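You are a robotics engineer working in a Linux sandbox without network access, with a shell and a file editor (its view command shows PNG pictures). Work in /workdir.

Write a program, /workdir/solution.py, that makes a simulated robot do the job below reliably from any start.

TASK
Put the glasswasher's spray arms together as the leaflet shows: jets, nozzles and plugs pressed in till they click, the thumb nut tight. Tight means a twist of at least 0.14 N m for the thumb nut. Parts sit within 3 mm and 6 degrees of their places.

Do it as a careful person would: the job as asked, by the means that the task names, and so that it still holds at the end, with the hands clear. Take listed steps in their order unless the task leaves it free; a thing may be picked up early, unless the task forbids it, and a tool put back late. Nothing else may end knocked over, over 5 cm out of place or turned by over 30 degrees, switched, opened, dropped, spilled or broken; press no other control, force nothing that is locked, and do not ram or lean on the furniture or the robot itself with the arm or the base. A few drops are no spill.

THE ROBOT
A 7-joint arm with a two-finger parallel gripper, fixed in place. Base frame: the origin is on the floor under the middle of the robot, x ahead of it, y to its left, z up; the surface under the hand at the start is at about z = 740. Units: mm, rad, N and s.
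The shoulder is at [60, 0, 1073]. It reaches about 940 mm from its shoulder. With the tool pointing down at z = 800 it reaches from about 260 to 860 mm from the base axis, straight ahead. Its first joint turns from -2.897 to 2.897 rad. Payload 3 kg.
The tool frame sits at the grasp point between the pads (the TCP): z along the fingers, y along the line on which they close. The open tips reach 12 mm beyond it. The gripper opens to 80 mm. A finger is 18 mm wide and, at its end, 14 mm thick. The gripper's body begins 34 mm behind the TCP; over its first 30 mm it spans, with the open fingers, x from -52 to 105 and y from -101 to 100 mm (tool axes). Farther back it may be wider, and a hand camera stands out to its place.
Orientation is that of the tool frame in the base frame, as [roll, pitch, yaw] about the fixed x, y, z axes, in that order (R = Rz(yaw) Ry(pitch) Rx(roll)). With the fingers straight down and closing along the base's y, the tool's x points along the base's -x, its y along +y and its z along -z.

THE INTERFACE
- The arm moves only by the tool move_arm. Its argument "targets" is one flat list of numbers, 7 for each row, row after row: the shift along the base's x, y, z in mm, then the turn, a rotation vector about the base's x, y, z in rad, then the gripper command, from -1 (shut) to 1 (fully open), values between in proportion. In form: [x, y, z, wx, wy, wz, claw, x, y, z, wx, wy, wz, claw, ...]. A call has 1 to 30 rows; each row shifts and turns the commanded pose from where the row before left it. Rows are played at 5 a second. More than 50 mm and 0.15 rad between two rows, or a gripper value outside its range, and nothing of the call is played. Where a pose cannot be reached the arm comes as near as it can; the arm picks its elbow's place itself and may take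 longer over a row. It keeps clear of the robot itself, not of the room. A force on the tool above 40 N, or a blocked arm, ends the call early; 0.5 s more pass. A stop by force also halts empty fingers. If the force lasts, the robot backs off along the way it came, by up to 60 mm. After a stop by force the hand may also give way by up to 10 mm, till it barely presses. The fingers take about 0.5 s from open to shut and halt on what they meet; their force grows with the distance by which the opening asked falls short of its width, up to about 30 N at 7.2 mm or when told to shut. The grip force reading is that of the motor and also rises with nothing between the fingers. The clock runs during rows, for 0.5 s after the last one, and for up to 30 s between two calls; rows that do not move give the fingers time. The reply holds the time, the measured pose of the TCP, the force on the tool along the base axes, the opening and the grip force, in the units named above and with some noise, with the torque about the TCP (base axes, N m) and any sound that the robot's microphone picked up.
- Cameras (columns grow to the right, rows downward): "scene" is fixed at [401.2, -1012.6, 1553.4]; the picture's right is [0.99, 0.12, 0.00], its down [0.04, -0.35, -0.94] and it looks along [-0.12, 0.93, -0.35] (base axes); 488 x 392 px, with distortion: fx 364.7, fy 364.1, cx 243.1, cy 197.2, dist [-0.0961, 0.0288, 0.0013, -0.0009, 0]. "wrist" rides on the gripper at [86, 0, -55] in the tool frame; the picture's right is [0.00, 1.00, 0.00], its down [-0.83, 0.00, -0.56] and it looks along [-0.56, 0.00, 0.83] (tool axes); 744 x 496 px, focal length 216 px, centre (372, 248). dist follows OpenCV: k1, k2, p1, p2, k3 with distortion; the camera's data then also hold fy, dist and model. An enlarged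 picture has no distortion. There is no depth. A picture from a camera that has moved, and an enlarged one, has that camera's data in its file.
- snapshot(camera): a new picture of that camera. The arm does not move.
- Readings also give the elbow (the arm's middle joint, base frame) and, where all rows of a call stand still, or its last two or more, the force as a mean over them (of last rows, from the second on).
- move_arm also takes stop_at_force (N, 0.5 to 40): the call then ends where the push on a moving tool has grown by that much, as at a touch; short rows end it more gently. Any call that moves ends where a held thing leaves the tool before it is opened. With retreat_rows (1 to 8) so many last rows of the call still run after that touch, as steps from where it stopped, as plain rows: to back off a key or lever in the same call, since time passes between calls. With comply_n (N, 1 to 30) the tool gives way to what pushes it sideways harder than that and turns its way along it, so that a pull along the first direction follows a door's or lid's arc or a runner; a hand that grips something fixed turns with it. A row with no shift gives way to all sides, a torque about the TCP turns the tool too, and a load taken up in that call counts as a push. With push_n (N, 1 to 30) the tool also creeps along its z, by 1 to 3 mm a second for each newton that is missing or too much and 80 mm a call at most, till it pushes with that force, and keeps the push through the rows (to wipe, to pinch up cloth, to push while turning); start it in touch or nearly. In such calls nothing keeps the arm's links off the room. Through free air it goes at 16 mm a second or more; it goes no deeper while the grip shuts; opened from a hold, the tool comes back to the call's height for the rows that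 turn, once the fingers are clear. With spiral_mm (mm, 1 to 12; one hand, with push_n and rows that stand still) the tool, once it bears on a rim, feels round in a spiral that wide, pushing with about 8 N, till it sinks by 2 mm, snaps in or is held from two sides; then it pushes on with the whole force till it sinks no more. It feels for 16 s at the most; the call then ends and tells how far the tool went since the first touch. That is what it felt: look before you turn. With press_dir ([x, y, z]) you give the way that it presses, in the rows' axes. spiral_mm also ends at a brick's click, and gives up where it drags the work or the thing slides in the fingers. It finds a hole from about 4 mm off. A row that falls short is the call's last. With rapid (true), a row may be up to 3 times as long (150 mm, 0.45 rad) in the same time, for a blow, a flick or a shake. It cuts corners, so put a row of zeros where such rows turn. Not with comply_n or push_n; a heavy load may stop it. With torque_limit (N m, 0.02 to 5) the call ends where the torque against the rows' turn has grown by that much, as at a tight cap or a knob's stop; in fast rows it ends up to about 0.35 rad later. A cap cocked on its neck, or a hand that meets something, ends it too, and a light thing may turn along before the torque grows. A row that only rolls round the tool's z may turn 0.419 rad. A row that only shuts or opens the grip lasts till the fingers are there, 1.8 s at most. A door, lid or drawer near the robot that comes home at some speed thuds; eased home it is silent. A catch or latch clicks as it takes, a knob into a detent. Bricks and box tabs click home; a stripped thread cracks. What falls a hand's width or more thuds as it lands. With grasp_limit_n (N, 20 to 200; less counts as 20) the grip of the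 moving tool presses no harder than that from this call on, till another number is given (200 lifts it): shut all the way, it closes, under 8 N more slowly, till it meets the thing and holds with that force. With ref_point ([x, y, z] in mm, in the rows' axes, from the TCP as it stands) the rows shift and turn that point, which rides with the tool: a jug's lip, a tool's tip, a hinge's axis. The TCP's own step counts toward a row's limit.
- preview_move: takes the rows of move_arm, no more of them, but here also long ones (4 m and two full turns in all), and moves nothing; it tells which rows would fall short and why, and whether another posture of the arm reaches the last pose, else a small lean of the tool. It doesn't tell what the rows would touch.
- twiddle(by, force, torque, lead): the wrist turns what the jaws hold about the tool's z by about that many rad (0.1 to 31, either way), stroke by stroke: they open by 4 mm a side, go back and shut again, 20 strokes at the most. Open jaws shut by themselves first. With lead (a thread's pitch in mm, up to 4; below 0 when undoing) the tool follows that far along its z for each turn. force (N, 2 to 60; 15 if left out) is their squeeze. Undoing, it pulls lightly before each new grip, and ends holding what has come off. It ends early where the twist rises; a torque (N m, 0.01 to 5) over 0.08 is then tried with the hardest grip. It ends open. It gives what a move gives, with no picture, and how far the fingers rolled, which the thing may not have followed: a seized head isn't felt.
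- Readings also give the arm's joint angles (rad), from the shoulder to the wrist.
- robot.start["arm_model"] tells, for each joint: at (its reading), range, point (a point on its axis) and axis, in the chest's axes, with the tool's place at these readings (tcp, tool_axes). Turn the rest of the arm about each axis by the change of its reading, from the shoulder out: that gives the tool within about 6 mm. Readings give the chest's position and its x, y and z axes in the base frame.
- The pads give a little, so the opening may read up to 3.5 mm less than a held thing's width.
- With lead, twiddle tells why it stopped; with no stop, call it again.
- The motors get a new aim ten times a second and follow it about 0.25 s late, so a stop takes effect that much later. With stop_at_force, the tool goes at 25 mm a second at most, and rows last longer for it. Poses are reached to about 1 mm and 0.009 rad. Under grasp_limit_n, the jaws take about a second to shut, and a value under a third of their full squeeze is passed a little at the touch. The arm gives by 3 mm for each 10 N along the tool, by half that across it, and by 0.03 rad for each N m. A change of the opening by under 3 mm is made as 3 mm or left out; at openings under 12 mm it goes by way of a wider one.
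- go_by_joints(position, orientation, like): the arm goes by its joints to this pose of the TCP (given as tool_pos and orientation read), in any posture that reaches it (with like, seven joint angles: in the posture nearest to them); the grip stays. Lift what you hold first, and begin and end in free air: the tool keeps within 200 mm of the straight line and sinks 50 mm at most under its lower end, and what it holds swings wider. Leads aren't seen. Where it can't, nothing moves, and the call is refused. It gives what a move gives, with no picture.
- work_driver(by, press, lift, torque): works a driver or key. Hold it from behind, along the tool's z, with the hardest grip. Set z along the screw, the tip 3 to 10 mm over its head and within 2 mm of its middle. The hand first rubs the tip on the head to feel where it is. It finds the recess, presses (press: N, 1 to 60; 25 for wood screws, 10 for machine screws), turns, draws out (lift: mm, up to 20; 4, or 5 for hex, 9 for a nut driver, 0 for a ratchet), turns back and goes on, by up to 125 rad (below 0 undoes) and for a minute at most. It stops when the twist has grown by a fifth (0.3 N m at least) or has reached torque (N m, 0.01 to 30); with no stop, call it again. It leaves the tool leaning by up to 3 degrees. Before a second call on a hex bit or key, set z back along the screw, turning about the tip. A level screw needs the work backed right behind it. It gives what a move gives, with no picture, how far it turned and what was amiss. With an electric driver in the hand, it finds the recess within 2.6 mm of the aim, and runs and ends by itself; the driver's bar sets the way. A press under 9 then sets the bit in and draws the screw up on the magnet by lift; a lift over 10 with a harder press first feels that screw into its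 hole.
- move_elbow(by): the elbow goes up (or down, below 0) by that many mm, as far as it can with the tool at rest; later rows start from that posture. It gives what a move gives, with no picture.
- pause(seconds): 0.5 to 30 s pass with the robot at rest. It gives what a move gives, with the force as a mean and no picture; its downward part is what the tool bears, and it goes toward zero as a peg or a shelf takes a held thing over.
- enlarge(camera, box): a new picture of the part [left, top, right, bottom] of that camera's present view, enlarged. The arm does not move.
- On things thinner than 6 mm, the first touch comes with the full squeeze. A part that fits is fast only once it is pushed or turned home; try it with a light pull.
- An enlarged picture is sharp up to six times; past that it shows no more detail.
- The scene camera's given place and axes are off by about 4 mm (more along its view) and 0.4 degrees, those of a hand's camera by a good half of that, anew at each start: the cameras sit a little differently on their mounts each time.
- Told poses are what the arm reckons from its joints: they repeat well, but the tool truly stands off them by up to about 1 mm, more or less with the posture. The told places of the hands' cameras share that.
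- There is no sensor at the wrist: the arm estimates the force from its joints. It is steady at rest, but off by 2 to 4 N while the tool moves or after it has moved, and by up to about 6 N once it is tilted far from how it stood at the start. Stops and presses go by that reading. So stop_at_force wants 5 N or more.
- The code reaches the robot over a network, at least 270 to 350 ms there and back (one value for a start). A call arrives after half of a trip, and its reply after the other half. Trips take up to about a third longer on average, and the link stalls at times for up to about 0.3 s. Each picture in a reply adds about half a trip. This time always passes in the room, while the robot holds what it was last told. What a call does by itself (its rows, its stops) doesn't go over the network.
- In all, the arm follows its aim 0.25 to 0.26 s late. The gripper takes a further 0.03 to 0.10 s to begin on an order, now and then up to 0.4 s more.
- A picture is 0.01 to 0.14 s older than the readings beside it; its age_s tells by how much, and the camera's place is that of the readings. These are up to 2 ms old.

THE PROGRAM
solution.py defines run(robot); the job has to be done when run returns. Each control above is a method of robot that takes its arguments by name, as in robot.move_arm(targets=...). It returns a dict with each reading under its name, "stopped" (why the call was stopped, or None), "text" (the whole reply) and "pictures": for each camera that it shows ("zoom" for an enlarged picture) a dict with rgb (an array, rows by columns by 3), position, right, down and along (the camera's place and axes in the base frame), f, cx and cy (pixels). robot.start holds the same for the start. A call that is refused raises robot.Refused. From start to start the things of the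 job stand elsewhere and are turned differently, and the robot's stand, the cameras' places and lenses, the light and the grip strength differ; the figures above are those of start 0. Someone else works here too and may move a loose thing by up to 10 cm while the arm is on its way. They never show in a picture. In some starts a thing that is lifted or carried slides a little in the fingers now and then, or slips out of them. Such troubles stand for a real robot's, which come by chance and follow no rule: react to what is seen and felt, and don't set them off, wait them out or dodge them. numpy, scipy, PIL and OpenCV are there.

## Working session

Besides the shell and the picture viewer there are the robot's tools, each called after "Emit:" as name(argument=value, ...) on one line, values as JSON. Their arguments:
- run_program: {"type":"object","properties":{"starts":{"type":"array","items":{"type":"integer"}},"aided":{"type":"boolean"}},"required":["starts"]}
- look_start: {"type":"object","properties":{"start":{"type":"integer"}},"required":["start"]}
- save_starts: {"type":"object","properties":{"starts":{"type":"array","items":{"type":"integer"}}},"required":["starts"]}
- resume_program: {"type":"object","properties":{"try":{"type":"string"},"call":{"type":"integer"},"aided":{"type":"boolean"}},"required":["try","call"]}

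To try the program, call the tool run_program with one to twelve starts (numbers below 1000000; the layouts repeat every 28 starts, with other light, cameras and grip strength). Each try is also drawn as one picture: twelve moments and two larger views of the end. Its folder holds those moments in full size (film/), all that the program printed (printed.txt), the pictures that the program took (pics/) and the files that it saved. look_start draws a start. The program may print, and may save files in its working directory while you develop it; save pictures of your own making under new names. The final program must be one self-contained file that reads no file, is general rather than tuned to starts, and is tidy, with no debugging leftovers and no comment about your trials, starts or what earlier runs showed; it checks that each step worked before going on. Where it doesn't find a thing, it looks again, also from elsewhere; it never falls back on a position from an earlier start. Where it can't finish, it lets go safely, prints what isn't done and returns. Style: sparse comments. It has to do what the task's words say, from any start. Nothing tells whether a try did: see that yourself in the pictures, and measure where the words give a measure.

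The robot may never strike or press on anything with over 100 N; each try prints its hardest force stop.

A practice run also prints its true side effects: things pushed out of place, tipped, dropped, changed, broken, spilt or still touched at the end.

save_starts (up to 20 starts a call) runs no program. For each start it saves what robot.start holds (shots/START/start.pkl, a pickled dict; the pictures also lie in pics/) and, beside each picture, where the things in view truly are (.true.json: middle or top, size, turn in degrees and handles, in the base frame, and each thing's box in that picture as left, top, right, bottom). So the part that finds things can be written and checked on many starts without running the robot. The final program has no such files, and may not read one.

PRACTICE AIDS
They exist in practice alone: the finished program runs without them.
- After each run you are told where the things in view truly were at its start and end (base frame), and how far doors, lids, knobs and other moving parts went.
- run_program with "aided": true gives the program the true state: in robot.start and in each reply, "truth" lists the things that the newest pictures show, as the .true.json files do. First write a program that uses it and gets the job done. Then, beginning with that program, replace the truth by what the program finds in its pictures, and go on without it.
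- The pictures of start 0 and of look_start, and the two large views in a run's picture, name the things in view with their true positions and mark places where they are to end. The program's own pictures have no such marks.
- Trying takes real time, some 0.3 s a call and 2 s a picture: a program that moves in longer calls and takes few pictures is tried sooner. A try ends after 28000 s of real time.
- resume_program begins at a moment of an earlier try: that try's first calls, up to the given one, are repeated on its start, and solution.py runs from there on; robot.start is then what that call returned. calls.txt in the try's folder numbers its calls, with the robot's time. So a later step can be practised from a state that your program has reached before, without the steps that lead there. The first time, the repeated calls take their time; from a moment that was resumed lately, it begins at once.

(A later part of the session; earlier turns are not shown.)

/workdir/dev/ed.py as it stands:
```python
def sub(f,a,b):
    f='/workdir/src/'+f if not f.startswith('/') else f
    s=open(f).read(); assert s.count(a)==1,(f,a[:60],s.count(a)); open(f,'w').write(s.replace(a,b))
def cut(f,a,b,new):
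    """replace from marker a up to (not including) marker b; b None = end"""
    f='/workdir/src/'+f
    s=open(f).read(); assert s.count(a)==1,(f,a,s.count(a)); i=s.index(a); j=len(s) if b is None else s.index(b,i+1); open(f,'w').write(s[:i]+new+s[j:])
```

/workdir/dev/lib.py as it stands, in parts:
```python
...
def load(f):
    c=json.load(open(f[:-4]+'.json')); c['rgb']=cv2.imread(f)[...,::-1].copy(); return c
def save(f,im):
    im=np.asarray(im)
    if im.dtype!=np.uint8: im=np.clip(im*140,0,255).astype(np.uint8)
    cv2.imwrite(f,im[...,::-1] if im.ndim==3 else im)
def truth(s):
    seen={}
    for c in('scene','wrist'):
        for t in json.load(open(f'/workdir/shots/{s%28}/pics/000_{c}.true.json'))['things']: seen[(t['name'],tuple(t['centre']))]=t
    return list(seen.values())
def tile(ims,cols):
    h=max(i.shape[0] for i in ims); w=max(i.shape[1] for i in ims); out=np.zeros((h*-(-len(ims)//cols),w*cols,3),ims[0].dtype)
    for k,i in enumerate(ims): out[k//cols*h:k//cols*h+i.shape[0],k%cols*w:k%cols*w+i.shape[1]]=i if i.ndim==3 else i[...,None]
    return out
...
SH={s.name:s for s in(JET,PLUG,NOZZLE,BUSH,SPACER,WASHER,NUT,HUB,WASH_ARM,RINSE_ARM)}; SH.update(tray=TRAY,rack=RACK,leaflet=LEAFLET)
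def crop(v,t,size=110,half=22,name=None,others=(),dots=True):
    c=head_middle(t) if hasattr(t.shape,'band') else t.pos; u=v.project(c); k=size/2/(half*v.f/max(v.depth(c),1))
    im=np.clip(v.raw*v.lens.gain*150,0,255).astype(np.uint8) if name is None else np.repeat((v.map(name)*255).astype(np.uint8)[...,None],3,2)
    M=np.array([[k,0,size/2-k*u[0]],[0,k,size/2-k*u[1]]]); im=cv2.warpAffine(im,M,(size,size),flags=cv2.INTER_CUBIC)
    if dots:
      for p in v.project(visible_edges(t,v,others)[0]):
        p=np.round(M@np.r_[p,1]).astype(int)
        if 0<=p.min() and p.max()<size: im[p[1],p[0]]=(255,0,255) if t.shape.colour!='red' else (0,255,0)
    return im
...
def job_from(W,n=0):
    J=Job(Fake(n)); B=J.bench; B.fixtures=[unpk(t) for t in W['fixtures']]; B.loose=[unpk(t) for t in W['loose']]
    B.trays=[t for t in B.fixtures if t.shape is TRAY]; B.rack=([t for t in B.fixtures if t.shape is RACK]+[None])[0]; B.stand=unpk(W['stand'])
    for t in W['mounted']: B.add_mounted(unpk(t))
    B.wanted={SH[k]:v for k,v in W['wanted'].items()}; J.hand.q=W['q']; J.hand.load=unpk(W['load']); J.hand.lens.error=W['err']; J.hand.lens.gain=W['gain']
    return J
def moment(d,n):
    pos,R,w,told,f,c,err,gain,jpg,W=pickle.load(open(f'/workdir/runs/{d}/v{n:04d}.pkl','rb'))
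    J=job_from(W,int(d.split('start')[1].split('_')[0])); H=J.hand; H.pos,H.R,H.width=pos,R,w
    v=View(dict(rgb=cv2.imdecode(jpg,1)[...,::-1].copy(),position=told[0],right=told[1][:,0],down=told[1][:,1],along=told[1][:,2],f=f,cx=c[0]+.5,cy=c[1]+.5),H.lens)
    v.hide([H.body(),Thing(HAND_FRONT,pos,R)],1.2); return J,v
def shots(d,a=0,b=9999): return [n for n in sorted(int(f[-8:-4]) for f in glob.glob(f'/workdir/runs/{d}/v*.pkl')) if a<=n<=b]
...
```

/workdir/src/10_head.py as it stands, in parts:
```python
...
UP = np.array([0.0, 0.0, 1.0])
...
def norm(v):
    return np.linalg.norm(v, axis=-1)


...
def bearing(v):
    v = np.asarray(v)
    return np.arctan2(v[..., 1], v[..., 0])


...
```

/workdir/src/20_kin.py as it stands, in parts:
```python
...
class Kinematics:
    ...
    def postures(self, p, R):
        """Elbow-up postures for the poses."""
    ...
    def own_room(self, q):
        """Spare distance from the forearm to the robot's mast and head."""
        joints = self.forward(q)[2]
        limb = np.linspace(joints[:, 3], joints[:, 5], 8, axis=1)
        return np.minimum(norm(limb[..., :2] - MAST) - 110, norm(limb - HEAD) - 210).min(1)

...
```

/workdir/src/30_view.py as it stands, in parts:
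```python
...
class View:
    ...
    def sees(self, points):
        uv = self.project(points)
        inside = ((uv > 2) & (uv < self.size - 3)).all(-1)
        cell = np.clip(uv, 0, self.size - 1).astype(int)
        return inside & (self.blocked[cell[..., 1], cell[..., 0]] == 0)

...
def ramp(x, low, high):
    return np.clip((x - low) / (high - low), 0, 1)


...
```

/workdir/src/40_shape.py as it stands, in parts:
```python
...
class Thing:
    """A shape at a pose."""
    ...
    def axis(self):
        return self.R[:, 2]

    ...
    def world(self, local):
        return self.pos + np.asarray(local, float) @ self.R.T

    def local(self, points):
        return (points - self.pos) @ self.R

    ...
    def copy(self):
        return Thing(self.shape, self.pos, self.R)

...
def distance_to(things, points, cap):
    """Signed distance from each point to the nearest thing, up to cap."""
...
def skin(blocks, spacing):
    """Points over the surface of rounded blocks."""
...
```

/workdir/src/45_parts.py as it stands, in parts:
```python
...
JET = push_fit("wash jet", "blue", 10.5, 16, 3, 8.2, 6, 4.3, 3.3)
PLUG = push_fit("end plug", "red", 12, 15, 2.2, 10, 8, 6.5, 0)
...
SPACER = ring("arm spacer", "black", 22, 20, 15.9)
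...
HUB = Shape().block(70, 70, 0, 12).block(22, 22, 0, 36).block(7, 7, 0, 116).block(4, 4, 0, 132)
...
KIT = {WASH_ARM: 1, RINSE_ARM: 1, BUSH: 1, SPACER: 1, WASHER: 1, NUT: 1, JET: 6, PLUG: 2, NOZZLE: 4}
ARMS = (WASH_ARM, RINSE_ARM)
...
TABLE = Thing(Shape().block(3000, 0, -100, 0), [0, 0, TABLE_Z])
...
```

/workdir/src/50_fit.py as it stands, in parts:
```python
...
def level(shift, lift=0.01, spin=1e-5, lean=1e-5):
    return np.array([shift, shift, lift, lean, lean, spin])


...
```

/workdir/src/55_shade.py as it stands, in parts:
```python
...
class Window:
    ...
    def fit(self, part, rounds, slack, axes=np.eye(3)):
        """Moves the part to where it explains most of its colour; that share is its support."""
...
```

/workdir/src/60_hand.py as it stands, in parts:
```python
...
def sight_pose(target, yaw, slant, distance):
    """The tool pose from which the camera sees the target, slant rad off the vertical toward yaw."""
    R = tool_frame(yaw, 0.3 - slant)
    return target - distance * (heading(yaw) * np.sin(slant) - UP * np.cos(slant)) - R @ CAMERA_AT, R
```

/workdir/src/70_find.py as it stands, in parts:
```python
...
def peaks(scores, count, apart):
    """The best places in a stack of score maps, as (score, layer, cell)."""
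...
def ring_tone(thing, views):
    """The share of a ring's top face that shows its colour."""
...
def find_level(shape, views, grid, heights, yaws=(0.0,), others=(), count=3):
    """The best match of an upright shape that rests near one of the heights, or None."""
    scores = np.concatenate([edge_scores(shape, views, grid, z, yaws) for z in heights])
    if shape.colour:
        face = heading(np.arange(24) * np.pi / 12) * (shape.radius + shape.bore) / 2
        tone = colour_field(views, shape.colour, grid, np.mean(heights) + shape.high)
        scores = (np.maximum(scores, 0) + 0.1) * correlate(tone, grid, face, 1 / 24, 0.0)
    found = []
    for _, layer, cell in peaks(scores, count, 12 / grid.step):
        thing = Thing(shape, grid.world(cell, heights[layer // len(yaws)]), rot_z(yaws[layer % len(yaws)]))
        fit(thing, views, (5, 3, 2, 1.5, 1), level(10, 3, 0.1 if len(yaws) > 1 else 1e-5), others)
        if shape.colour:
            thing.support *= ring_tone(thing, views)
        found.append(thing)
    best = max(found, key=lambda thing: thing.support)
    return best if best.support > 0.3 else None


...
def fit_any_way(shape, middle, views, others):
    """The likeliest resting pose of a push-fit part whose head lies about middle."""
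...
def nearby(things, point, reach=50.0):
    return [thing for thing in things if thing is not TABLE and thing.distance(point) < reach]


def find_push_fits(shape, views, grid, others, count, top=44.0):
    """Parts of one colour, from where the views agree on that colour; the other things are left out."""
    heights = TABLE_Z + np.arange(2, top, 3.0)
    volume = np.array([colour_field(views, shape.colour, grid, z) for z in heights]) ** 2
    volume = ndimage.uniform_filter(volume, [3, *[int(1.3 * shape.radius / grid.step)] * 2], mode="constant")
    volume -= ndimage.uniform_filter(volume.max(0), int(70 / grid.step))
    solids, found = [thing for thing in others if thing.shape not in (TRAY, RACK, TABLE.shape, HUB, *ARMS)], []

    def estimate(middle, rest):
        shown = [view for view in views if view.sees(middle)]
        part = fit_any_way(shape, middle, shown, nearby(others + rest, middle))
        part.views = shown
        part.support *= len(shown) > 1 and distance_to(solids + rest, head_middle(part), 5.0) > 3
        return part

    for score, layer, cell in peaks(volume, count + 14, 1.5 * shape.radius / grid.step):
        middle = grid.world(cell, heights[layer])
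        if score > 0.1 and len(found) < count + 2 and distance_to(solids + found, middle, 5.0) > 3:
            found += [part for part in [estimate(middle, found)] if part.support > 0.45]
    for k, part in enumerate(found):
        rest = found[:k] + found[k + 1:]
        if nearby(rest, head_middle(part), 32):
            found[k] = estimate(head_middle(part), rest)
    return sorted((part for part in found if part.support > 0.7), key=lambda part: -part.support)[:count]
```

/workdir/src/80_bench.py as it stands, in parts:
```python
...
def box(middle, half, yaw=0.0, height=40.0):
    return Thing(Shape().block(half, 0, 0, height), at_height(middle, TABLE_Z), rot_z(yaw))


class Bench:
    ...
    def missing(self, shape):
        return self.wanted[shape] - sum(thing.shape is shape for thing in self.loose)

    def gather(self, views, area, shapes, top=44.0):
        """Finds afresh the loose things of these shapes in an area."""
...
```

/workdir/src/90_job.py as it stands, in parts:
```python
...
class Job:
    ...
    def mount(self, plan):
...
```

View /workdir/pics/m.png

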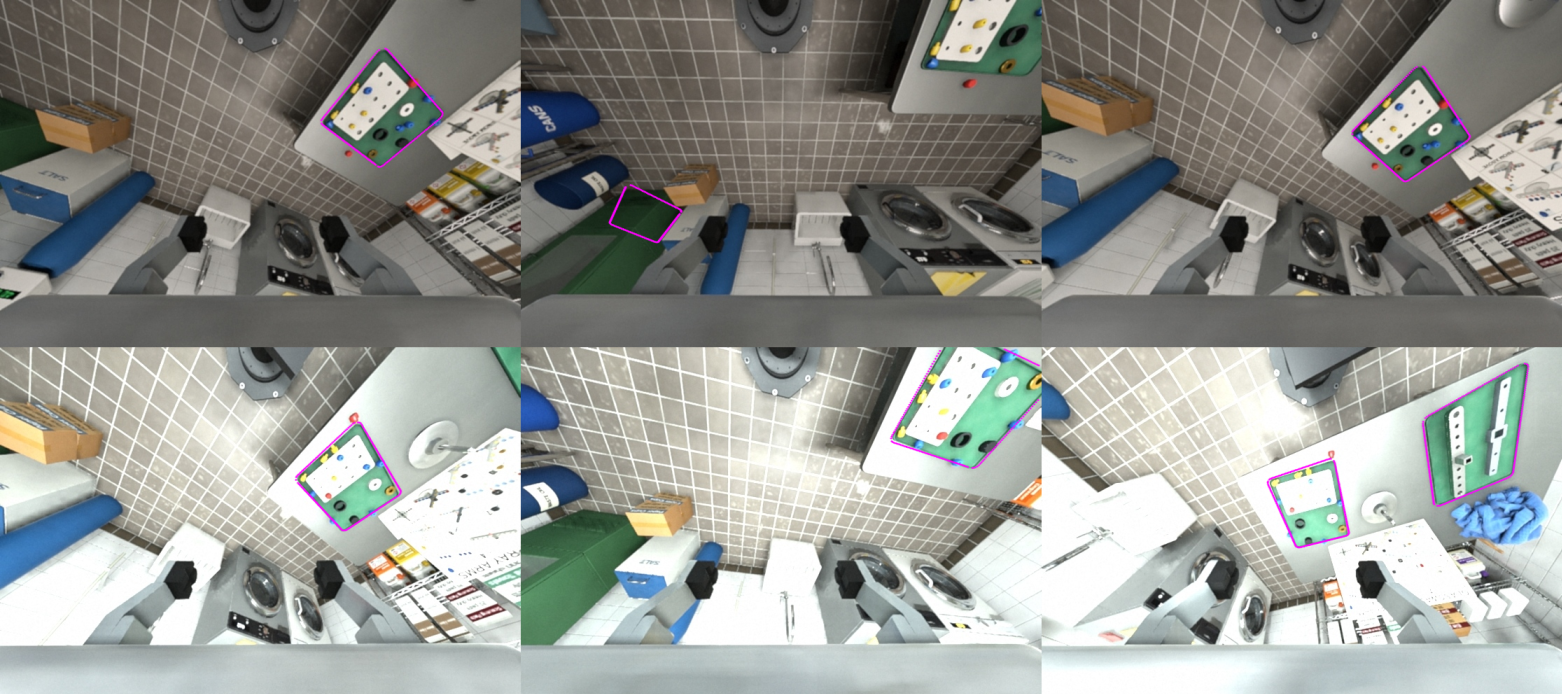

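```bash
cd /workdir; cat > /tmp/a.py <<'E'
import sys; sys.path.insert(0,'/workdir/dev')
from lib import *
J,v=moment('021_start30',6); H=J.hand; B=J.bench
a,p=np.array([-312.4,578.7,739.3]),np.array([254.6,592.7,739.3]); between=(a+p)/2
for middle,turn in (((between+a)/2,0),(between,-.7),(between,.7),(between,0)):
  for dist in (540,480,420):
    for slant in (.3,.15,0):
      P,R=sight_pose(middle,bearing(middle-B.foot)+turn,slant,dist); q,ok=H.arm.postures(P[None],R[None]); print(turn,dist,slant,P,ok,q,H.arm.own_room(q))
for n in range(28):
    s=pickle.load(open(f'/workdir/shots/{n}/start.pkl','rb')); T={t['name']:t for t in truth(n)}
    h=[t for k,t in T.items() if 'hub' in k]
    print(n,np.round(s['tool_pos']),round(np.degrees(bearing(np.array(s['tool_pos'])-[60,0,0]))),[round(np.degrees(bearing(np.array(t['centre'])-[60,0,0]))) for t in h],end=' | ')
E
OMP_NUM_THREADS=1 python3 /tmp/a.py
```

```text
0 540 0.3 [-143.54  513.8  1200.18] [False] [[ 0.9  -0.06  1.02  1.78  0.06  1.4  -0.04]] [-33.85]
0 540 0.15 [-169.22  578.59 1206.  ] [ True] [[ 1.69  0.35  0.34  1.24 -0.1   1.72  0.06]] [15.58]
0 540 0 [-194.94  643.47 1201.34] [False] [[ 1.95  0.87  0.    0.4  -0.    2.17  0.  ]] [43.22]
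0 480 0.3 [-150.07  530.28 1142.86] [False] [[ 0.94  0.05  1.03  1.85 -0.05  1.27  0.03]] [-3.72]
0 480 0.15 [-172.52  586.93 1146.68] [ True] [[1.95 0.34 0.   1.39 0.   1.56 0.  ]] [16.19]
0 480 0 [-194.94  643.47 1141.34] [False] [[ 1.95  0.9   0.    0.48 -0.    2.07  0.  ]] [44.19]
0 420 0.3 [-156.6   546.76 1085.54] [ True] [[ 1.3   0.14  0.68  1.89 -0.1   1.14  0.07]] [16.99]
0 420 0.15 [-175.83  595.26 1087.35] [ True] [[1.95 0.38 0.   1.49 0.   1.43 0.  ]] [27.24]
0 420 0 [-194.94  643.47 1081.34] [ True] [[1.95 0.79 0.   0.82 0.   1.83 0.  ]] [40.85]
-0.7 540 0.3 [ -67.31  522.94 1200.18] [False] [[ 0.73 -0.16  1.01  1.83  0.13  1.4   0.69]] [-25.99]
-0.7 540 0.15 [ -30.93  582.39 1206.  ] [ True] [[1.69 0.18 0.   1.48 0.09 1.61 0.67]] [20.52]
-0.7 540 0 [   5.5   641.91 1201.34] [ True] [[1.6  0.55 0.   0.92 0.17 1.92 0.61]] [98.24]
-0.7 480 0.3 [ -58.05  538.06 1142.86] [ True] [[ 0.74 -0.06  1.02  1.92  0.06  1.25  0.72]] [0.83]
-0.7 480 0.15 [ -26.25  590.04 1146.68] [ True] [[1.69 0.19 0.   1.61 0.09 1.46 0.65]] [28.97]
-0.7 480 0 [   5.5   641.91 1141.34] [ True] [[1.6  0.48 0.   1.19 0.16 1.73 0.58]] [82.23]
-0.7 420 0.3 [ -48.8   553.19 1085.54] [ True] [[1.77 0.04 0.   1.98 0.   1.12 0.74]] [21.85]
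-0.7 420 0.15 [ -21.57  597.69 1087.35] [ True] [[1.68 0.23 0.   1.71 0.09 1.33 0.63]] [37.01]
-0.7 420 0 [   5.5   641.91 1081.34] [ True] [[1.6  0.47 0.   1.35 0.16 1.57 0.56]] [79.94]
0.7 540 0.3 [  26.42  537.18 1200.18] [False] [[ 0.55 -0.16  1.01  1.83  0.13  1.4  -0.89]] [-5.44]
0.7 540 0.15 [ -25.98  583.14 1206.  ] [ True] [[ 1.46  0.18  0.33  1.47 -0.15  1.61 -0.63]] [18.9]
0.7 540 0 [ -78.45  629.16 1201.34] [ True] [[ 1.85  0.55 -0.    0.92 -0.17  1.92 -0.61]] [62.47]
0.7 480 0.3 [  13.09  548.87 1142.86] [ True] [[ 1.66 -0.03  0.    1.92  0.    1.25 -0.77]] [23.38]
0.7 480 0.15 [ -32.72  589.05 1146.68] [ True] [[ 1.76  0.19 -0.    1.61 -0.09  1.46 -0.65]] [20.09]
0.7 480 0 [ -78.45  629.16 1141.34] [ True] [[ 1.84  0.48 -0.    1.19 -0.16  1.73 -0.58]] [54.2]
0.7 420 0.3 [  -0.24  560.57 1085.54] [ True] [[ 1.68  0.04  0.    1.98  0.    1.12 -0.74]] [29.91]
0.7 420 0.15 [ -39.46  594.96 1087.35] [ True] [[ 1.77  0.23 -0.    1.71 -0.09  1.33 -0.63]] [29.07]
0.7 420 0 [ -78.45  629.16 1081.34] [ True] [[ 1.84  0.47 -0.    1.35 -0.16  1.57 -0.56]] [52.73]
0 540 0.3 [ -17.84  512.95 1200.18] [False] [[ 0.61 -0.27  0.99  1.89  0.23  1.41 -0.18]] [-26.43]
0 540 0.15 [ -28.32  581.86 1206.  ] [ True] [[1.72 0.2  0.   1.43 0.   1.66 0.  ]] [18.75]
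0 540 0 [ -38.8   650.86 1201.34] [False] [[ 1.72  0.8   0.    0.48 -0.    2.16  0.  ]] [103.9]
0 480 0.3 [ -20.51  530.48 1142.86] [ True] [[ 1.72 -0.08  0.    1.97  0.    1.25  0.  ]] [15.23]
0 480 0.15 [ -29.66  590.73 1146.68] [ True] [[1.72 0.22 0.   1.56 0.   1.51 0.  ]] [26.97]
0 480 0 [ -38.8   650.86 1141.34] [ True] [[1.72 0.62 0.   0.94 0.   1.87 0.  ]] [96.05]
0 420 0.3 [ -23.17  548.01 1085.54] [ True] [[1.72 0.01 0.   2.02 0.   1.11 0.  ]] [26.26]
0 420 0.15 [ -31.01  599.59 1087.35] [ True] [[1.72 0.26 0.   1.66 0.   1.38 0.  ]] [35.25]
0 420 0 [ -38.8   650.86 1081.34] [ True] [[1.72 0.58 0.   1.16 0.   1.69 0.  ]] [90.41]
0 [238. 413. 998.] 67 [54] | 1 [ 525.  178. 1025.] 21 [64] | 2 [ 383.  298. 1090.] 43 [95] | 3 [ 427.  -24. 1093.] -4 [51] | 4 [ 395.  113. 1079.] 19 [56] | 5 [ 215.  314. 1019.] 64 [52] | 6 [-125.  469. 1062.] 112 [89] | 7 [ 232.  415. 1031.] 68 [80] | 8 [ 155.  425. 1008.] 77 [97] | 9 [ -17.  500. 1051.] 99 [90] | 10 [ 401.   45. 1023.] 8 [53] | 11 [ 352.  435. 1075.] 56 [81] | 12 [ 440.  204. 1056.] 28 [51] | 13 [294. 462. 992.] 63 [95] | 14 [ 434.  216. 1011.] 30 [59] | 15 [ 53. 377. 994.] 91 [89] | 16 [ 381.  301. 1023.] 43 [95] | 17 [ 229.  362. 1060.] 65 [90] | 18 [ 381.  410. 1045.] 52 [56] | 19 [ 519.  205. 1055.] 24 [92] | 20 [  55.  514. 1006.] 91 [93] | 21 [ 473.  213. 1043.] 27 [94] | 22 [  96.  402. 1064.] 85 [86] | 23 [ 403.  389. 1024.] 49 [55] | 24 [ 396.  281. 1060.] 40 [56] | 25 [ 65. 519. 989.] 89 [94] | 26 [ 337.  447. 1059.] 58 [93] | 27 [ 484.  -88. 1038.] -12 [] | 
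```

```bash
cd /workdir; cat > dev/s1.py <<'E'
import sys; sys.path.insert(0,'/workdir/dev')
from lib import *
def setup(d):
    W=pickle.load(open(f'/workdir/runs/{d}/world.pkl','rb')); n=int(d.split('start')[1]); J=job_from(W,n); B=J.bench
    ns=[k for k in shots(d)]; vs=[]
    for k in ns:
        Jk,v=moment(d,k)
        if Jk.bench.rack is None and Jk.bench.stand is not None:
            v.lens=J.hand.lens; v.mount(J.hand.lens.error); v.n=k; vs.append(v)
    return J,vs,n
def ds(t): return f"{t.shape.name.split()[1]} {t.pos.round(0)} t{np.degrees(np.arccos(np.clip(t.axis[2], -1, 1))):.0f} s{t.support:.2f}"
def check(B,n):
    T=[t for t in truth(n)]; out=[]
    for t in T:
        sh=SH.get(t['name'])
        if sh is None or sh in ARMS or sh is HUB: continue
        c=np.array(t['centre']); m=[(norm(p.world((sh.low+sh.high)/2*UP)-c),p) for p in B.loose if p.shape is sh]
        dist,p=min(m,key=lambda x:x[0]) if m else (999,None)
        if dist>4.5: out.append(f"MISS {t['name']} {c} near {ds(p) if dist<30 else None}")
    return out
if __name__=='__main__':
  for d in sys.argv[1:]:
    J,vs,n=setup(d); B=J.bench; t0=time.time(); B.loose=[t for t in B.loose if t.shape in ARMS]
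    B.gather(vs,box(B.trays[0].pos,(290,320),B.trays[0].yaw),[s for s in KIT if s not in ARMS])
    print(d,len(vs),f'{time.time()-t0:.0f}s','missing',[(s.name,B.missing(s)) for s in KIT if B.missing(s)],check(B,n),'weak',[ds(t) for t in B.loose if t.support<(.88 if t.shape.profile else .6)],flush=True)
E
export OMP_NUM_THREADS=1; (python3 dev/s1.py 021_start{28,31,32,33,34} > /tmp/o1 2>&1 &  python3 dev/s1.py 021_start{35,36,37,38,39} > /tmp/o2 2>&1; wait); cat /tmp/o1 /tmp/o2
```

```text
021_start28 6 53s missing [] [] weak ['arm [293. 710. 743.] t0 s0.00', 'arm [219. 777. 742.] t0 s0.00']
021_start31 6 35s missing [('wash jet', 1)] ['MISS wash jet [724. 369. 756.] near None'] weak ['arm [316. 617. 744.] t0 s0.00', 'arm [245. 700. 743.] t0 s0.00']
021_start32 6 28s missing [('arm spacer', 1), ('end plug', 1)] ['MISS arm spacer [561.  10. 750.] near None', 'MISS end plug [586. 361. 759.] near plug [575. 350. 766.] t0 s0.75', 'MISS end plug [709. 222. 756.] near None'] weak ['arm [ 81. 671. 743.] t0 s0.00', 'arm [ 46. 718. 742.] t0 s0.00', 'plug [575. 350. 766.] t0 s0.75']
021_start33 6 28s missing [('end plug', 1)] ['MISS end plug [781. 311. 756.] near None'] weak ['arm [259. 757. 742.] t0 s0.00', 'arm [196. 834. 742.] t0 s0.00']
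021_start34 6 26s missing [('end plug', 1)] [] weak ['arm [-222.  636.  744.] t0 s0.00', 'arm [-322.  631.  743.] t0 s0.00']
021_start35 6 38s missing [] [] weak ['arm [-118.  588.  745.] t0 s0.00', 'arm [-217.  587.  745.] t0 s0.00', 'jet [261. 402. 751.] t89 s0.88']
021_start36 6 34s missing [] [] weak ['arm [-221.  622.  744.] t0 s0.00', 'arm [-321.  623.  744.] t0 s0.00']
021_start37 6 28s missing [] [] weak ['arm [-264.  553.  743.] t0 s0.00', 'arm [-365.  545.  741.] t0 s0.00']
021_start38 6 23s missing [] [] weak ['arm [229. 668. 743.] t0 s0.00', 'arm [160. 740. 743.] t0 s0.00']
021_start39 6 26s missing [('wash jet', 1)] ['MISS wash jet [482. 676. 756.] near None'] weak ['arm [-129.  606.  743.] t0 s0.00', 'arm [-228.  593.  741.] t0 s0.00']
```

```bash
cd /workdir; cat > /tmp/a.py <<'E'
import sys; sys.path.insert(0,'/workdir/dev')
import lib, s1
from s1 import *
f0=lib.fit_any_way
def f1(shape,middle,views,others):
    p=f0(shape,middle,views,others); print('   try',middle.round(),len(views),'->',ds(p)); return p
lib.fit_any_way=f1
rows=[]
for d,sh,at in (('021_start31',JET,[724,369,752.3]),('021_start33',PLUG,[781,311,752.3]),('021_start32',PLUG,[586,361,756]),('021_start32',PLUG,[709,222,752.3]),('021_start39',JET,[482,676,752.3])):
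    J,vs,n=setup(d); B=J.bench; B.loose=[t for t in B.loose if t.shape is not sh]; print(d,sh.name,at)
    if at[0]!=709: B.gather(vs,box(B.trays[0].pos,(290,320),B.trays[0].yaw),[sh])
    t=Thing(sh,at); rows+=[crop(v,t,120,30) for v in vs]+[crop(v,t,120,30,sh.colour,dots=False) for v in vs]
save('/workdir/pics/m.png',tile(rows,12))
E
OMP_NUM_THREADS=1 python3 /tmp/a.py
```

```text
021_start31 wash jet [724, 369, 752.3]
   try [778. 330. 759.] 6 -> jet [783. 324. 755.] t90 s0.95
   try [726. 368. 756.] 6 -> jet [725. 369. 752.] t0 s0.95
   try [549. 172. 759.] 6 -> jet [548. 174. 758.] t0 s0.96
   try [580. 206. 759.] 6 -> jet [580. 205. 758.] t0 s0.95
   try [560. 345. 759.] 6 -> jet [557. 349. 749.] t0 s0.96
   try [706.  97. 759.] 6 -> jet [707.  95. 748.] t0 s0.96
   try [791. 337. 747.] 6 -> jet [783. 324. 754.] t91 s0.83
   try [734. 380. 747.] 6 -> jet [729. 372. 747.] t89 s0.89
   try [717. 357. 771.] 6 -> jet [721. 365. 766.] t0 s0.84
   try [725. 369. 759.] 6 -> jet [726. 370. 754.] t14 s0.96
   try [734. 376. 747.] 6 -> jet [729. 372. 749.] t88 s0.84
   try [721. 365. 773.] 6 -> jet [725. 369. 752.] t0 s0.86
021_start33 end plug [781, 311, 752.3]
   try [723. 410. 759.] 6 -> plug [725. 412. 750.] t9 s0.96
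   try [782. 310. 759.] 6 -> plug [780. 308. 752.] t0 s0.94
   try [734. 424. 747.] 6 -> plug [727. 417. 752.] t0 s0.87
   try [763. 309. 774.] 6 -> plug [773. 312. 766.] t0 s0.89
   try [800. 309. 744.] 6 -> plug [791. 307. 748.] t0 s0.93
   try [780. 308. 759.] 6 -> plug [779. 309. 752.] t0 s0.97
   try [773. 312. 773.] 6 -> plug [774. 313. 772.] t180 s0.81
021_start32 end plug [586, 361, 756]
   try [585. 357. 759.] 6 -> plug [585. 364. 759.] t132 s0.94
   try [710. 221. 762.] 6 -> plug [707. 222. 752.] t0 s0.94
   try [589. 375. 747.] 5 -> plug [587. 377. 746.] t94 s0.77
   try [691. 220. 774.] 6 -> plug [698. 222. 766.] t0 s0.85
   try [584. 359. 755.] 5 -> plug [585. 364. 759.] t133 s0.96
   try [707. 222. 758.] 6 -> plug [707. 222. 752.] t0 s0.97
   try [587. 370. 745.] 5 -> plug [585. 364. 758.] t138 s0.66
   try [698. 222. 773.] 6 -> plug [707. 222. 752.] t0 s0.75
021_start32 end plug [709, 222, 752.3]
021_start39 wash jet [482, 676, 752.3]
   try [483. 676. 756.] 6 -> jet [483. 676. 752.] t0 s0.95
   try [530. 628. 753.] 6 -> jet [527. 627. 752.] t0 s0.95
   try [423. 462. 756.] 6 -> jet [424. 463. 757.] t0 s0.94
   try [427. 508. 759.] 6 -> jet [428. 508. 757.] t0 s0.94
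   try [295. 548. 747.] 6 -> jet [297. 547. 748.] t0 s0.95
   try [384. 421. 759.] 6 -> jet [384. 422. 759.] t0 s0.95
   try [310. 549. 765.] 6 -> jet [297. 546. 748.] t0 s0.90
   try [487. 690. 750.] 6 -> jet [485. 681. 752.] t0 s0.86
   try [281. 547. 744.] 6 -> jet [296. 547. 749.] t9 s0.89
   try [374. 412. 753.] 6 -> jet [384. 422. 759.] t0 s0.89
   try [480. 662. 771.] 6 -> jet [481. 670. 766.] t0 s0.87
   try [430. 522. 768.] 6 -> jet [427. 507. 770.] t124 s0.88
   try [398. 422. 768.] 6 -> jet [385. 422. 760.] t9 s0.84
   try [533. 642. 747.] 6 -> jet [529. 629. 766.] t180 s0.81
   try [483. 676. 759.] 6 -> jet [483. 676. 754.] t2 s0.99
   try [481. 670. 773.] 6 -> jet [483. 676. 752.] t0 s0.83
```

View /workdir/pics/m.png

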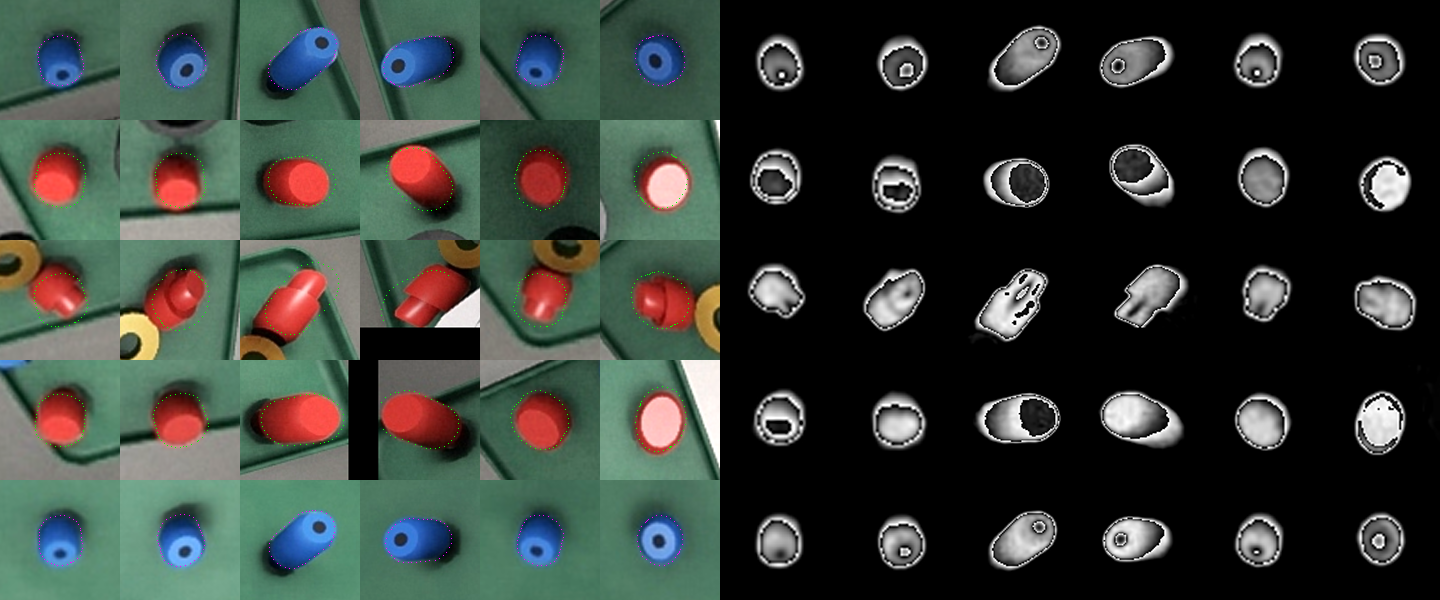

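```bash
cd /workdir; cat > /tmp/e.py <<'E'
import sys; sys.path.insert(0,'/workdir/dev')
from ed import *
cut('70_find.py','''    def estimate(middle, rest):''','''    for score, layer, cell in peaks(volume''','''    def estimate(middle, rest):
        shown, near = [view for view in views if view.sees(middle)], nearby(others + rest, middle)
        part = fit_any_way(shape, middle, shown, near)
        probes, part.views = part.world(skin(shape.blocks, 3.0)), shown
        rests, clashes = distance_to([TABLE, *near], probes, 9.0).min() < 4, distance_to(solids + rest, probes, 1.0).min() < -3.5
        part.support *= len(shown) > 1 and rests and not clashes
        return part

''')
sub('70_find.py','''        if score > 0.1 and len(found) < count + 2 and distance_to(solids + found, middle, 5.0) > 3:
            found += [part for part in [estimate(middle, found)] if part.support > 0.45]''','''        sure = sum(part.support > 0.9 for part in found)
        if score > 0.1 and sure < count and len(found) < count + 2 and distance_to(solids + found, middle, 5.0) > 3:
            found += [part for part in [estimate(middle, found)] if part.support > 0.45]''')
E
python3 /tmp/e.py; sed -i 's/if t.support<(.88/if t.shape not in ARMS and t.support<(.88/' dev/s1.py
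export OMP_NUM_THREADS=1; (python3 dev/s1.py 021_start{28,31,32,33,34} > /tmp/o1 2>&1 &  python3 dev/s1.py 021_start{35,36,37,38,39} > /tmp/o2 2>&1; wait); cat /tmp/o1 /tmp/o2
cat > /tmp/a.py <<'E'
import sys; sys.path.insert(0,'/workdir/dev')
from s1 import *
J,vs,n=setup('021_start32'); B=J.bench; t=[t for t in B.loose if t.shape is SPACER][0]; print(B.trays[0].local(t.pos))
f=fit(t.copy(),vs,(5,3,2,1.5,1),level(10,3)); print(f.pos,f.support,ring_tone(f,vs),[ring_tone(f,[v]) for v in vs])
rows=[crop(v,t,160,36) for v in vs]+[crop(v,t,160,36,'black',dots=False) for v in vs]
save('/workdir/pics/m.png',tile(rows,6))
E
python3 /tmp/a.py
```

```text
021_start28 6 24s missing [] ['MISS wash jet [806. 194. 752.] near None', 'MISS end plug [629. 393. 763.] near None'] weak ['plug [836. 319. 772.] t180 s0.78']
021_start31 6 19s missing [] [] weak ['nozzle [545. 134. 754.] t85 s0.87', 'nozzle [545. 134. 754.] t85 s0.87']
021_start32 6 17s missing [('arm spacer', 1)] ['MISS arm spacer [561.  10. 750.] near None'] weak ['jet [671. 190. 754.] t90 s0.85', 'jet [679. 381. 755.] t180 s0.85']
021_start33 6 11s missing [] [] weak []
021_start34 6 15s missing [('rinse nozzle', 1)] ['MISS rinse nozzle [499. 492. 752.] near None'] weak []
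021_start35 6 26s missing [('wash jet', 1)] ['MISS wash jet [609. 680. 752.] near None'] weak ['jet [261. 402. 751.] t89 s0.88', 'nozzle [440. 428. 755.] t98 s0.80', 'nozzle [481. 427. 755.] t96 s0.72']
021_start36 6 12s missing [] [] weak []
021_start37 6 17s missing [] [] weak ['nozzle [450. 455. 753.] t85 s0.88', 'nozzle [368. 380. 753.] t83 s0.86']
021_start38 6 14s missing [] [] weak []
021_start39 6 16s missing [] [] weak []
[ 148.38 -131.65   -0.88]
[560.1   10.   738.64] 0.86468124 0.6544795 [np.float32(0.92795897), np.float32(0.99650913), np.float32(1.0), np.float32(1.0), np.float32(0.009240655), np.float32(0.12273847)]
```

View /workdir/pics/m.png

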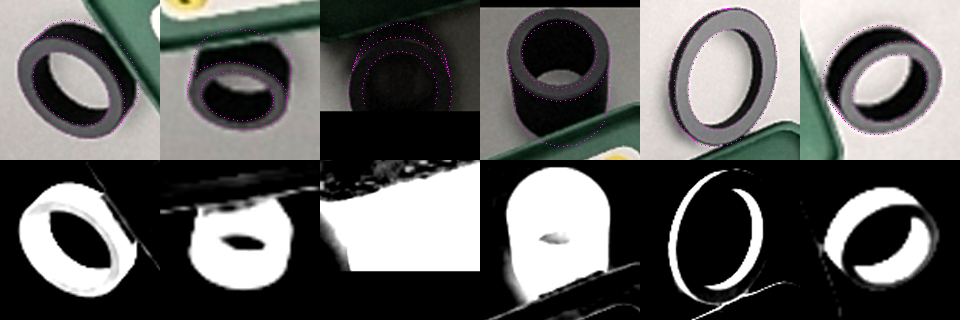

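```bash
cd /workdir; cat > /tmp/e.py <<'E'
import sys; sys.path.insert(0,'/workdir/dev')
from ed import *
cut('70_find.py','''        probes, part.views = part.world(skin''','''        return part

    for score''','''        probes, part.views = part.world(np.vstack([skin(shape.blocks, 3.0), 5 * UP])), shown
        rests = distance_to([TABLE, *near], probes, 9.0).min() < 4
        part.support *= len(shown) > 1 and rests and distance_to(solids + rest, probes, 1.0).min() > -3.5
''')
sub('70_find.py','thing.support *= ring_tone(thing, views)','thing.support *= ramp(ring_tone(thing, views), 0.1, 0.7)')
E
python3 /tmp/e.py
cat > dev/s2.py <<'E'
import sys; sys.path.insert(0,'/workdir/dev')
import lib, s1
from s1 import *
f0=lib.fit_any_way
def f1(shape,middle,views,others):
    p=f0(shape,middle,views,others); pr=p.world(skin(shape.blocks,3.)); print('   try',middle.round(),len(views),'->',ds(p),'gap',distance_to([TABLE,*others],pr,9.).min().round(1)); return p
lib.fit_any_way=f1
rows=[]
for a in sys.argv[1:]:
    d,sh,at=a.split(':'); sh=eval(sh); at=eval(at)
    J,vs,n=setup(d); B=J.bench; B.loose=[t for t in B.loose if t.shape is not sh]; print(a)
    B.gather(vs,box(B.trays[0].pos,(290,320),B.trays[0].yaw),[sh])
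    t=min([t for t in B.loose if t.shape is sh and norm(t.pos-at)<15]+[Thing(sh,np.array(at)+[0,0,-3.5])],key=lambda t:-t.support); rows+=[crop(v,t,120,30) for v in vs]+[crop(v,t,120,30,sh.colour,dots=False) for v in vs]
save('/workdir/pics/m.png',tile(rows,12))
E
sed -i "s/np.repeat((v.map(name)\*255).astype/np.repeat(np.clip(v.map(name)*170,0,255).astype/" dev/lib.py
export OMP_NUM_THREADS=1; (python3 dev/s1.py 021_start{28,31,32,33,34} > /tmp/o1 2>&1 &  python3 dev/s1.py 021_start{35,36,37,38,39} > /tmp/o2 2>&1; wait); cat /tmp/o1 /tmp/o2
```

```text
021_start28 6 27s missing [] ['MISS end plug [629. 393. 763.] near None'] weak ['plug [836. 319. 772.] t180 s0.78']
021_start31 6 16s missing [] [] weak []
021_start32 6 17s missing [] ['MISS arm spacer [561.  10. 750.] near spacer [558.  17. 744.] t0 s0.55'] weak ['spacer [558.  17. 744.] t0 s0.55']
021_start33 6 12s missing [] [] weak []
021_start34 6 15s missing [] [] weak []
021_start35 6 21s missing [] [] weak ['jet [261. 402. 751.] t89 s0.88']
021_start36 6 12s missing [] [] weak []
021_start37 6 16s missing [] [] weak []
021_start38 6 14s missing [] [] weak []
021_start39 6 16s missing [] [] weak []
```

```bash
cd /workdir; export OMP_NUM_THREADS=1; python3 dev/s2.py 021_start28:PLUG:629,393,763 021_start28:PLUG:844,322,756 021_start35:JET:261,404,752
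cat > /tmp/a.py <<'E'
import sys; sys.path.insert(0,'/workdir/dev')
import lib
from s1 import *
J,vs,n=setup('021_start32'); B=J.bench; B.loose=[t for t in B.loose if t.shape is not SPACER]
f0=lib.fit
def f1(t,*a,**k):
    p=t.pos.copy(); r=f0(t,*a,**k); print(p,r.pos,r.support); return r
lib.fit=f1
B.gather(vs,box(B.trays[0].pos,(290,320),B.trays[0].yaw),[SPACER])
E
python3 /tmp/a.py
```

```text
021_start28:PLUG:629,393,763
   try [843. 319. 759.] 6 -> plug [844. 320. 758.] t180 s0.88 gap 0.1
   try [627. 394. 765.] 6 -> plug [629. 391. 759.] t0 s0.95 gap -0.1
   try [637. 379. 777.] 6 -> plug [635. 381. 780.] t147 s0.85 gap -6.8
   try [859. 329. 744.] 6 -> plug [852. 324. 754.] t180 s0.85 gap -7.0
   try [628. 413. 744.] 6 -> plug [624. 405. 754.] t180 s0.82 gap -3.5
   try [825. 315. 771.] 6 -> plug [832. 318. 766.] t0 s0.88 gap -3.4
   try [844. 320. 752.] 6 -> plug [843. 320. 758.] t180 s0.95 gap -3.3
   try [629. 391. 766.] 6 -> plug [629. 392. 759.] t0 s0.93 gap -4.1
   try [624. 405. 748.] 6 -> plug [626. 397. 753.] t96 s0.84 gap -4.2
   try [832. 318. 773.] 6 -> plug [836. 319. 772.] t180 s0.78 gap -3.0
021_start28:PLUG:844,322,756
   try [843. 319. 759.] 6 -> plug [844. 320. 758.] t180 s0.88 gap 0.1
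   try [627. 394. 765.] 6 -> plug [629. 391. 759.] t0 s0.95 gap -0.1
   try [637. 379. 777.] 6 -> plug [635. 381. 780.] t147 s0.85 gap -6.8
   try [859. 329. 744.] 6 -> plug [852. 324. 754.] t180 s0.85 gap -7.0
   try [628. 413. 744.] 6 -> plug [624. 405. 754.] t180 s0.82 gap -3.5
   try [825. 315. 771.] 6 -> plug [832. 318. 766.] t0 s0.88 gap -3.4
   try [844. 320. 752.] 6 -> plug [843. 320. 758.] t180 s0.95 gap -3.3
   try [629. 391. 766.] 6 -> plug [629. 392. 759.] t0 s0.93 gap -4.1
   try [624. 405. 748.] 6 -> plug [626. 397. 753.] t96 s0.84 gap -4.2
   try [832. 318. 773.] 6 -> plug [836. 319. 772.] t180 s0.78 gap -3.0
021_start35:JET:261,404,752
   try [351. 784. 750.] 4 -> jet [351. 773. 750.] t90 s0.97 gap 0.2
   try [610. 682. 753.] 6 -> jet [608. 680. 755.] t180 s0.94 gap 0.1
   try [407. 454. 759.] 6 -> jet [408. 457. 757.] t0 s0.91 gap -6.8
   try [429. 666. 756.] 6 -> jet [428. 663. 755.] t89 s0.88 gap 0.5
   try [408. 502. 759.] 6 -> jet [409. 502. 757.] t0 s0.91 gap -6.8
   try [265. 409. 750.] 5 -> jet [261. 402. 751.] t89 s0.88 gap 0.9
   try [600. 673. 765.] 6 -> jet [608. 680. 755.] t180 s0.78 gap -2.9
   try [620. 692. 744.] 6 -> jet [609. 680. 755.] t180 s0.77 gap -2.9
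   try [276. 418. 765.] 6 -> jet [261. 402. 751.] t87 s0.86 gap -3.3
   try [422. 504. 765.] 6 -> jet [413. 501. 773.] t180 s0.84 gap -5.3
   try [441. 657. 756.] 6 -> jet [427. 663. 754.] t88 s0.82 gap -3.2
   try [349. 798. 744.] 4 -> jet [347. 783. 747.] t46 s0.80 gap -4.9
   try [365. 778. 756.] 4 -> jet [356. 777. 756.] t124 s0.83 gap -4.8
[558.49  17.16 743.3 ] [558.24  16.63 744.36] 0.5531672
[902.42 191.59 743.3 ] [902.42 192.42 743.95] 0.35011762562631205
[925.57 232.   743.3 ] [921.97 232.47 744.45] 0.5310968109864299
[227.94 167.34 757.3 ] [226.29 167.29 756.02] 0.3105400845339239
[205.78 142.85 739.3 ] [205.6  143.14 739.51] 0.2926907155583253
```

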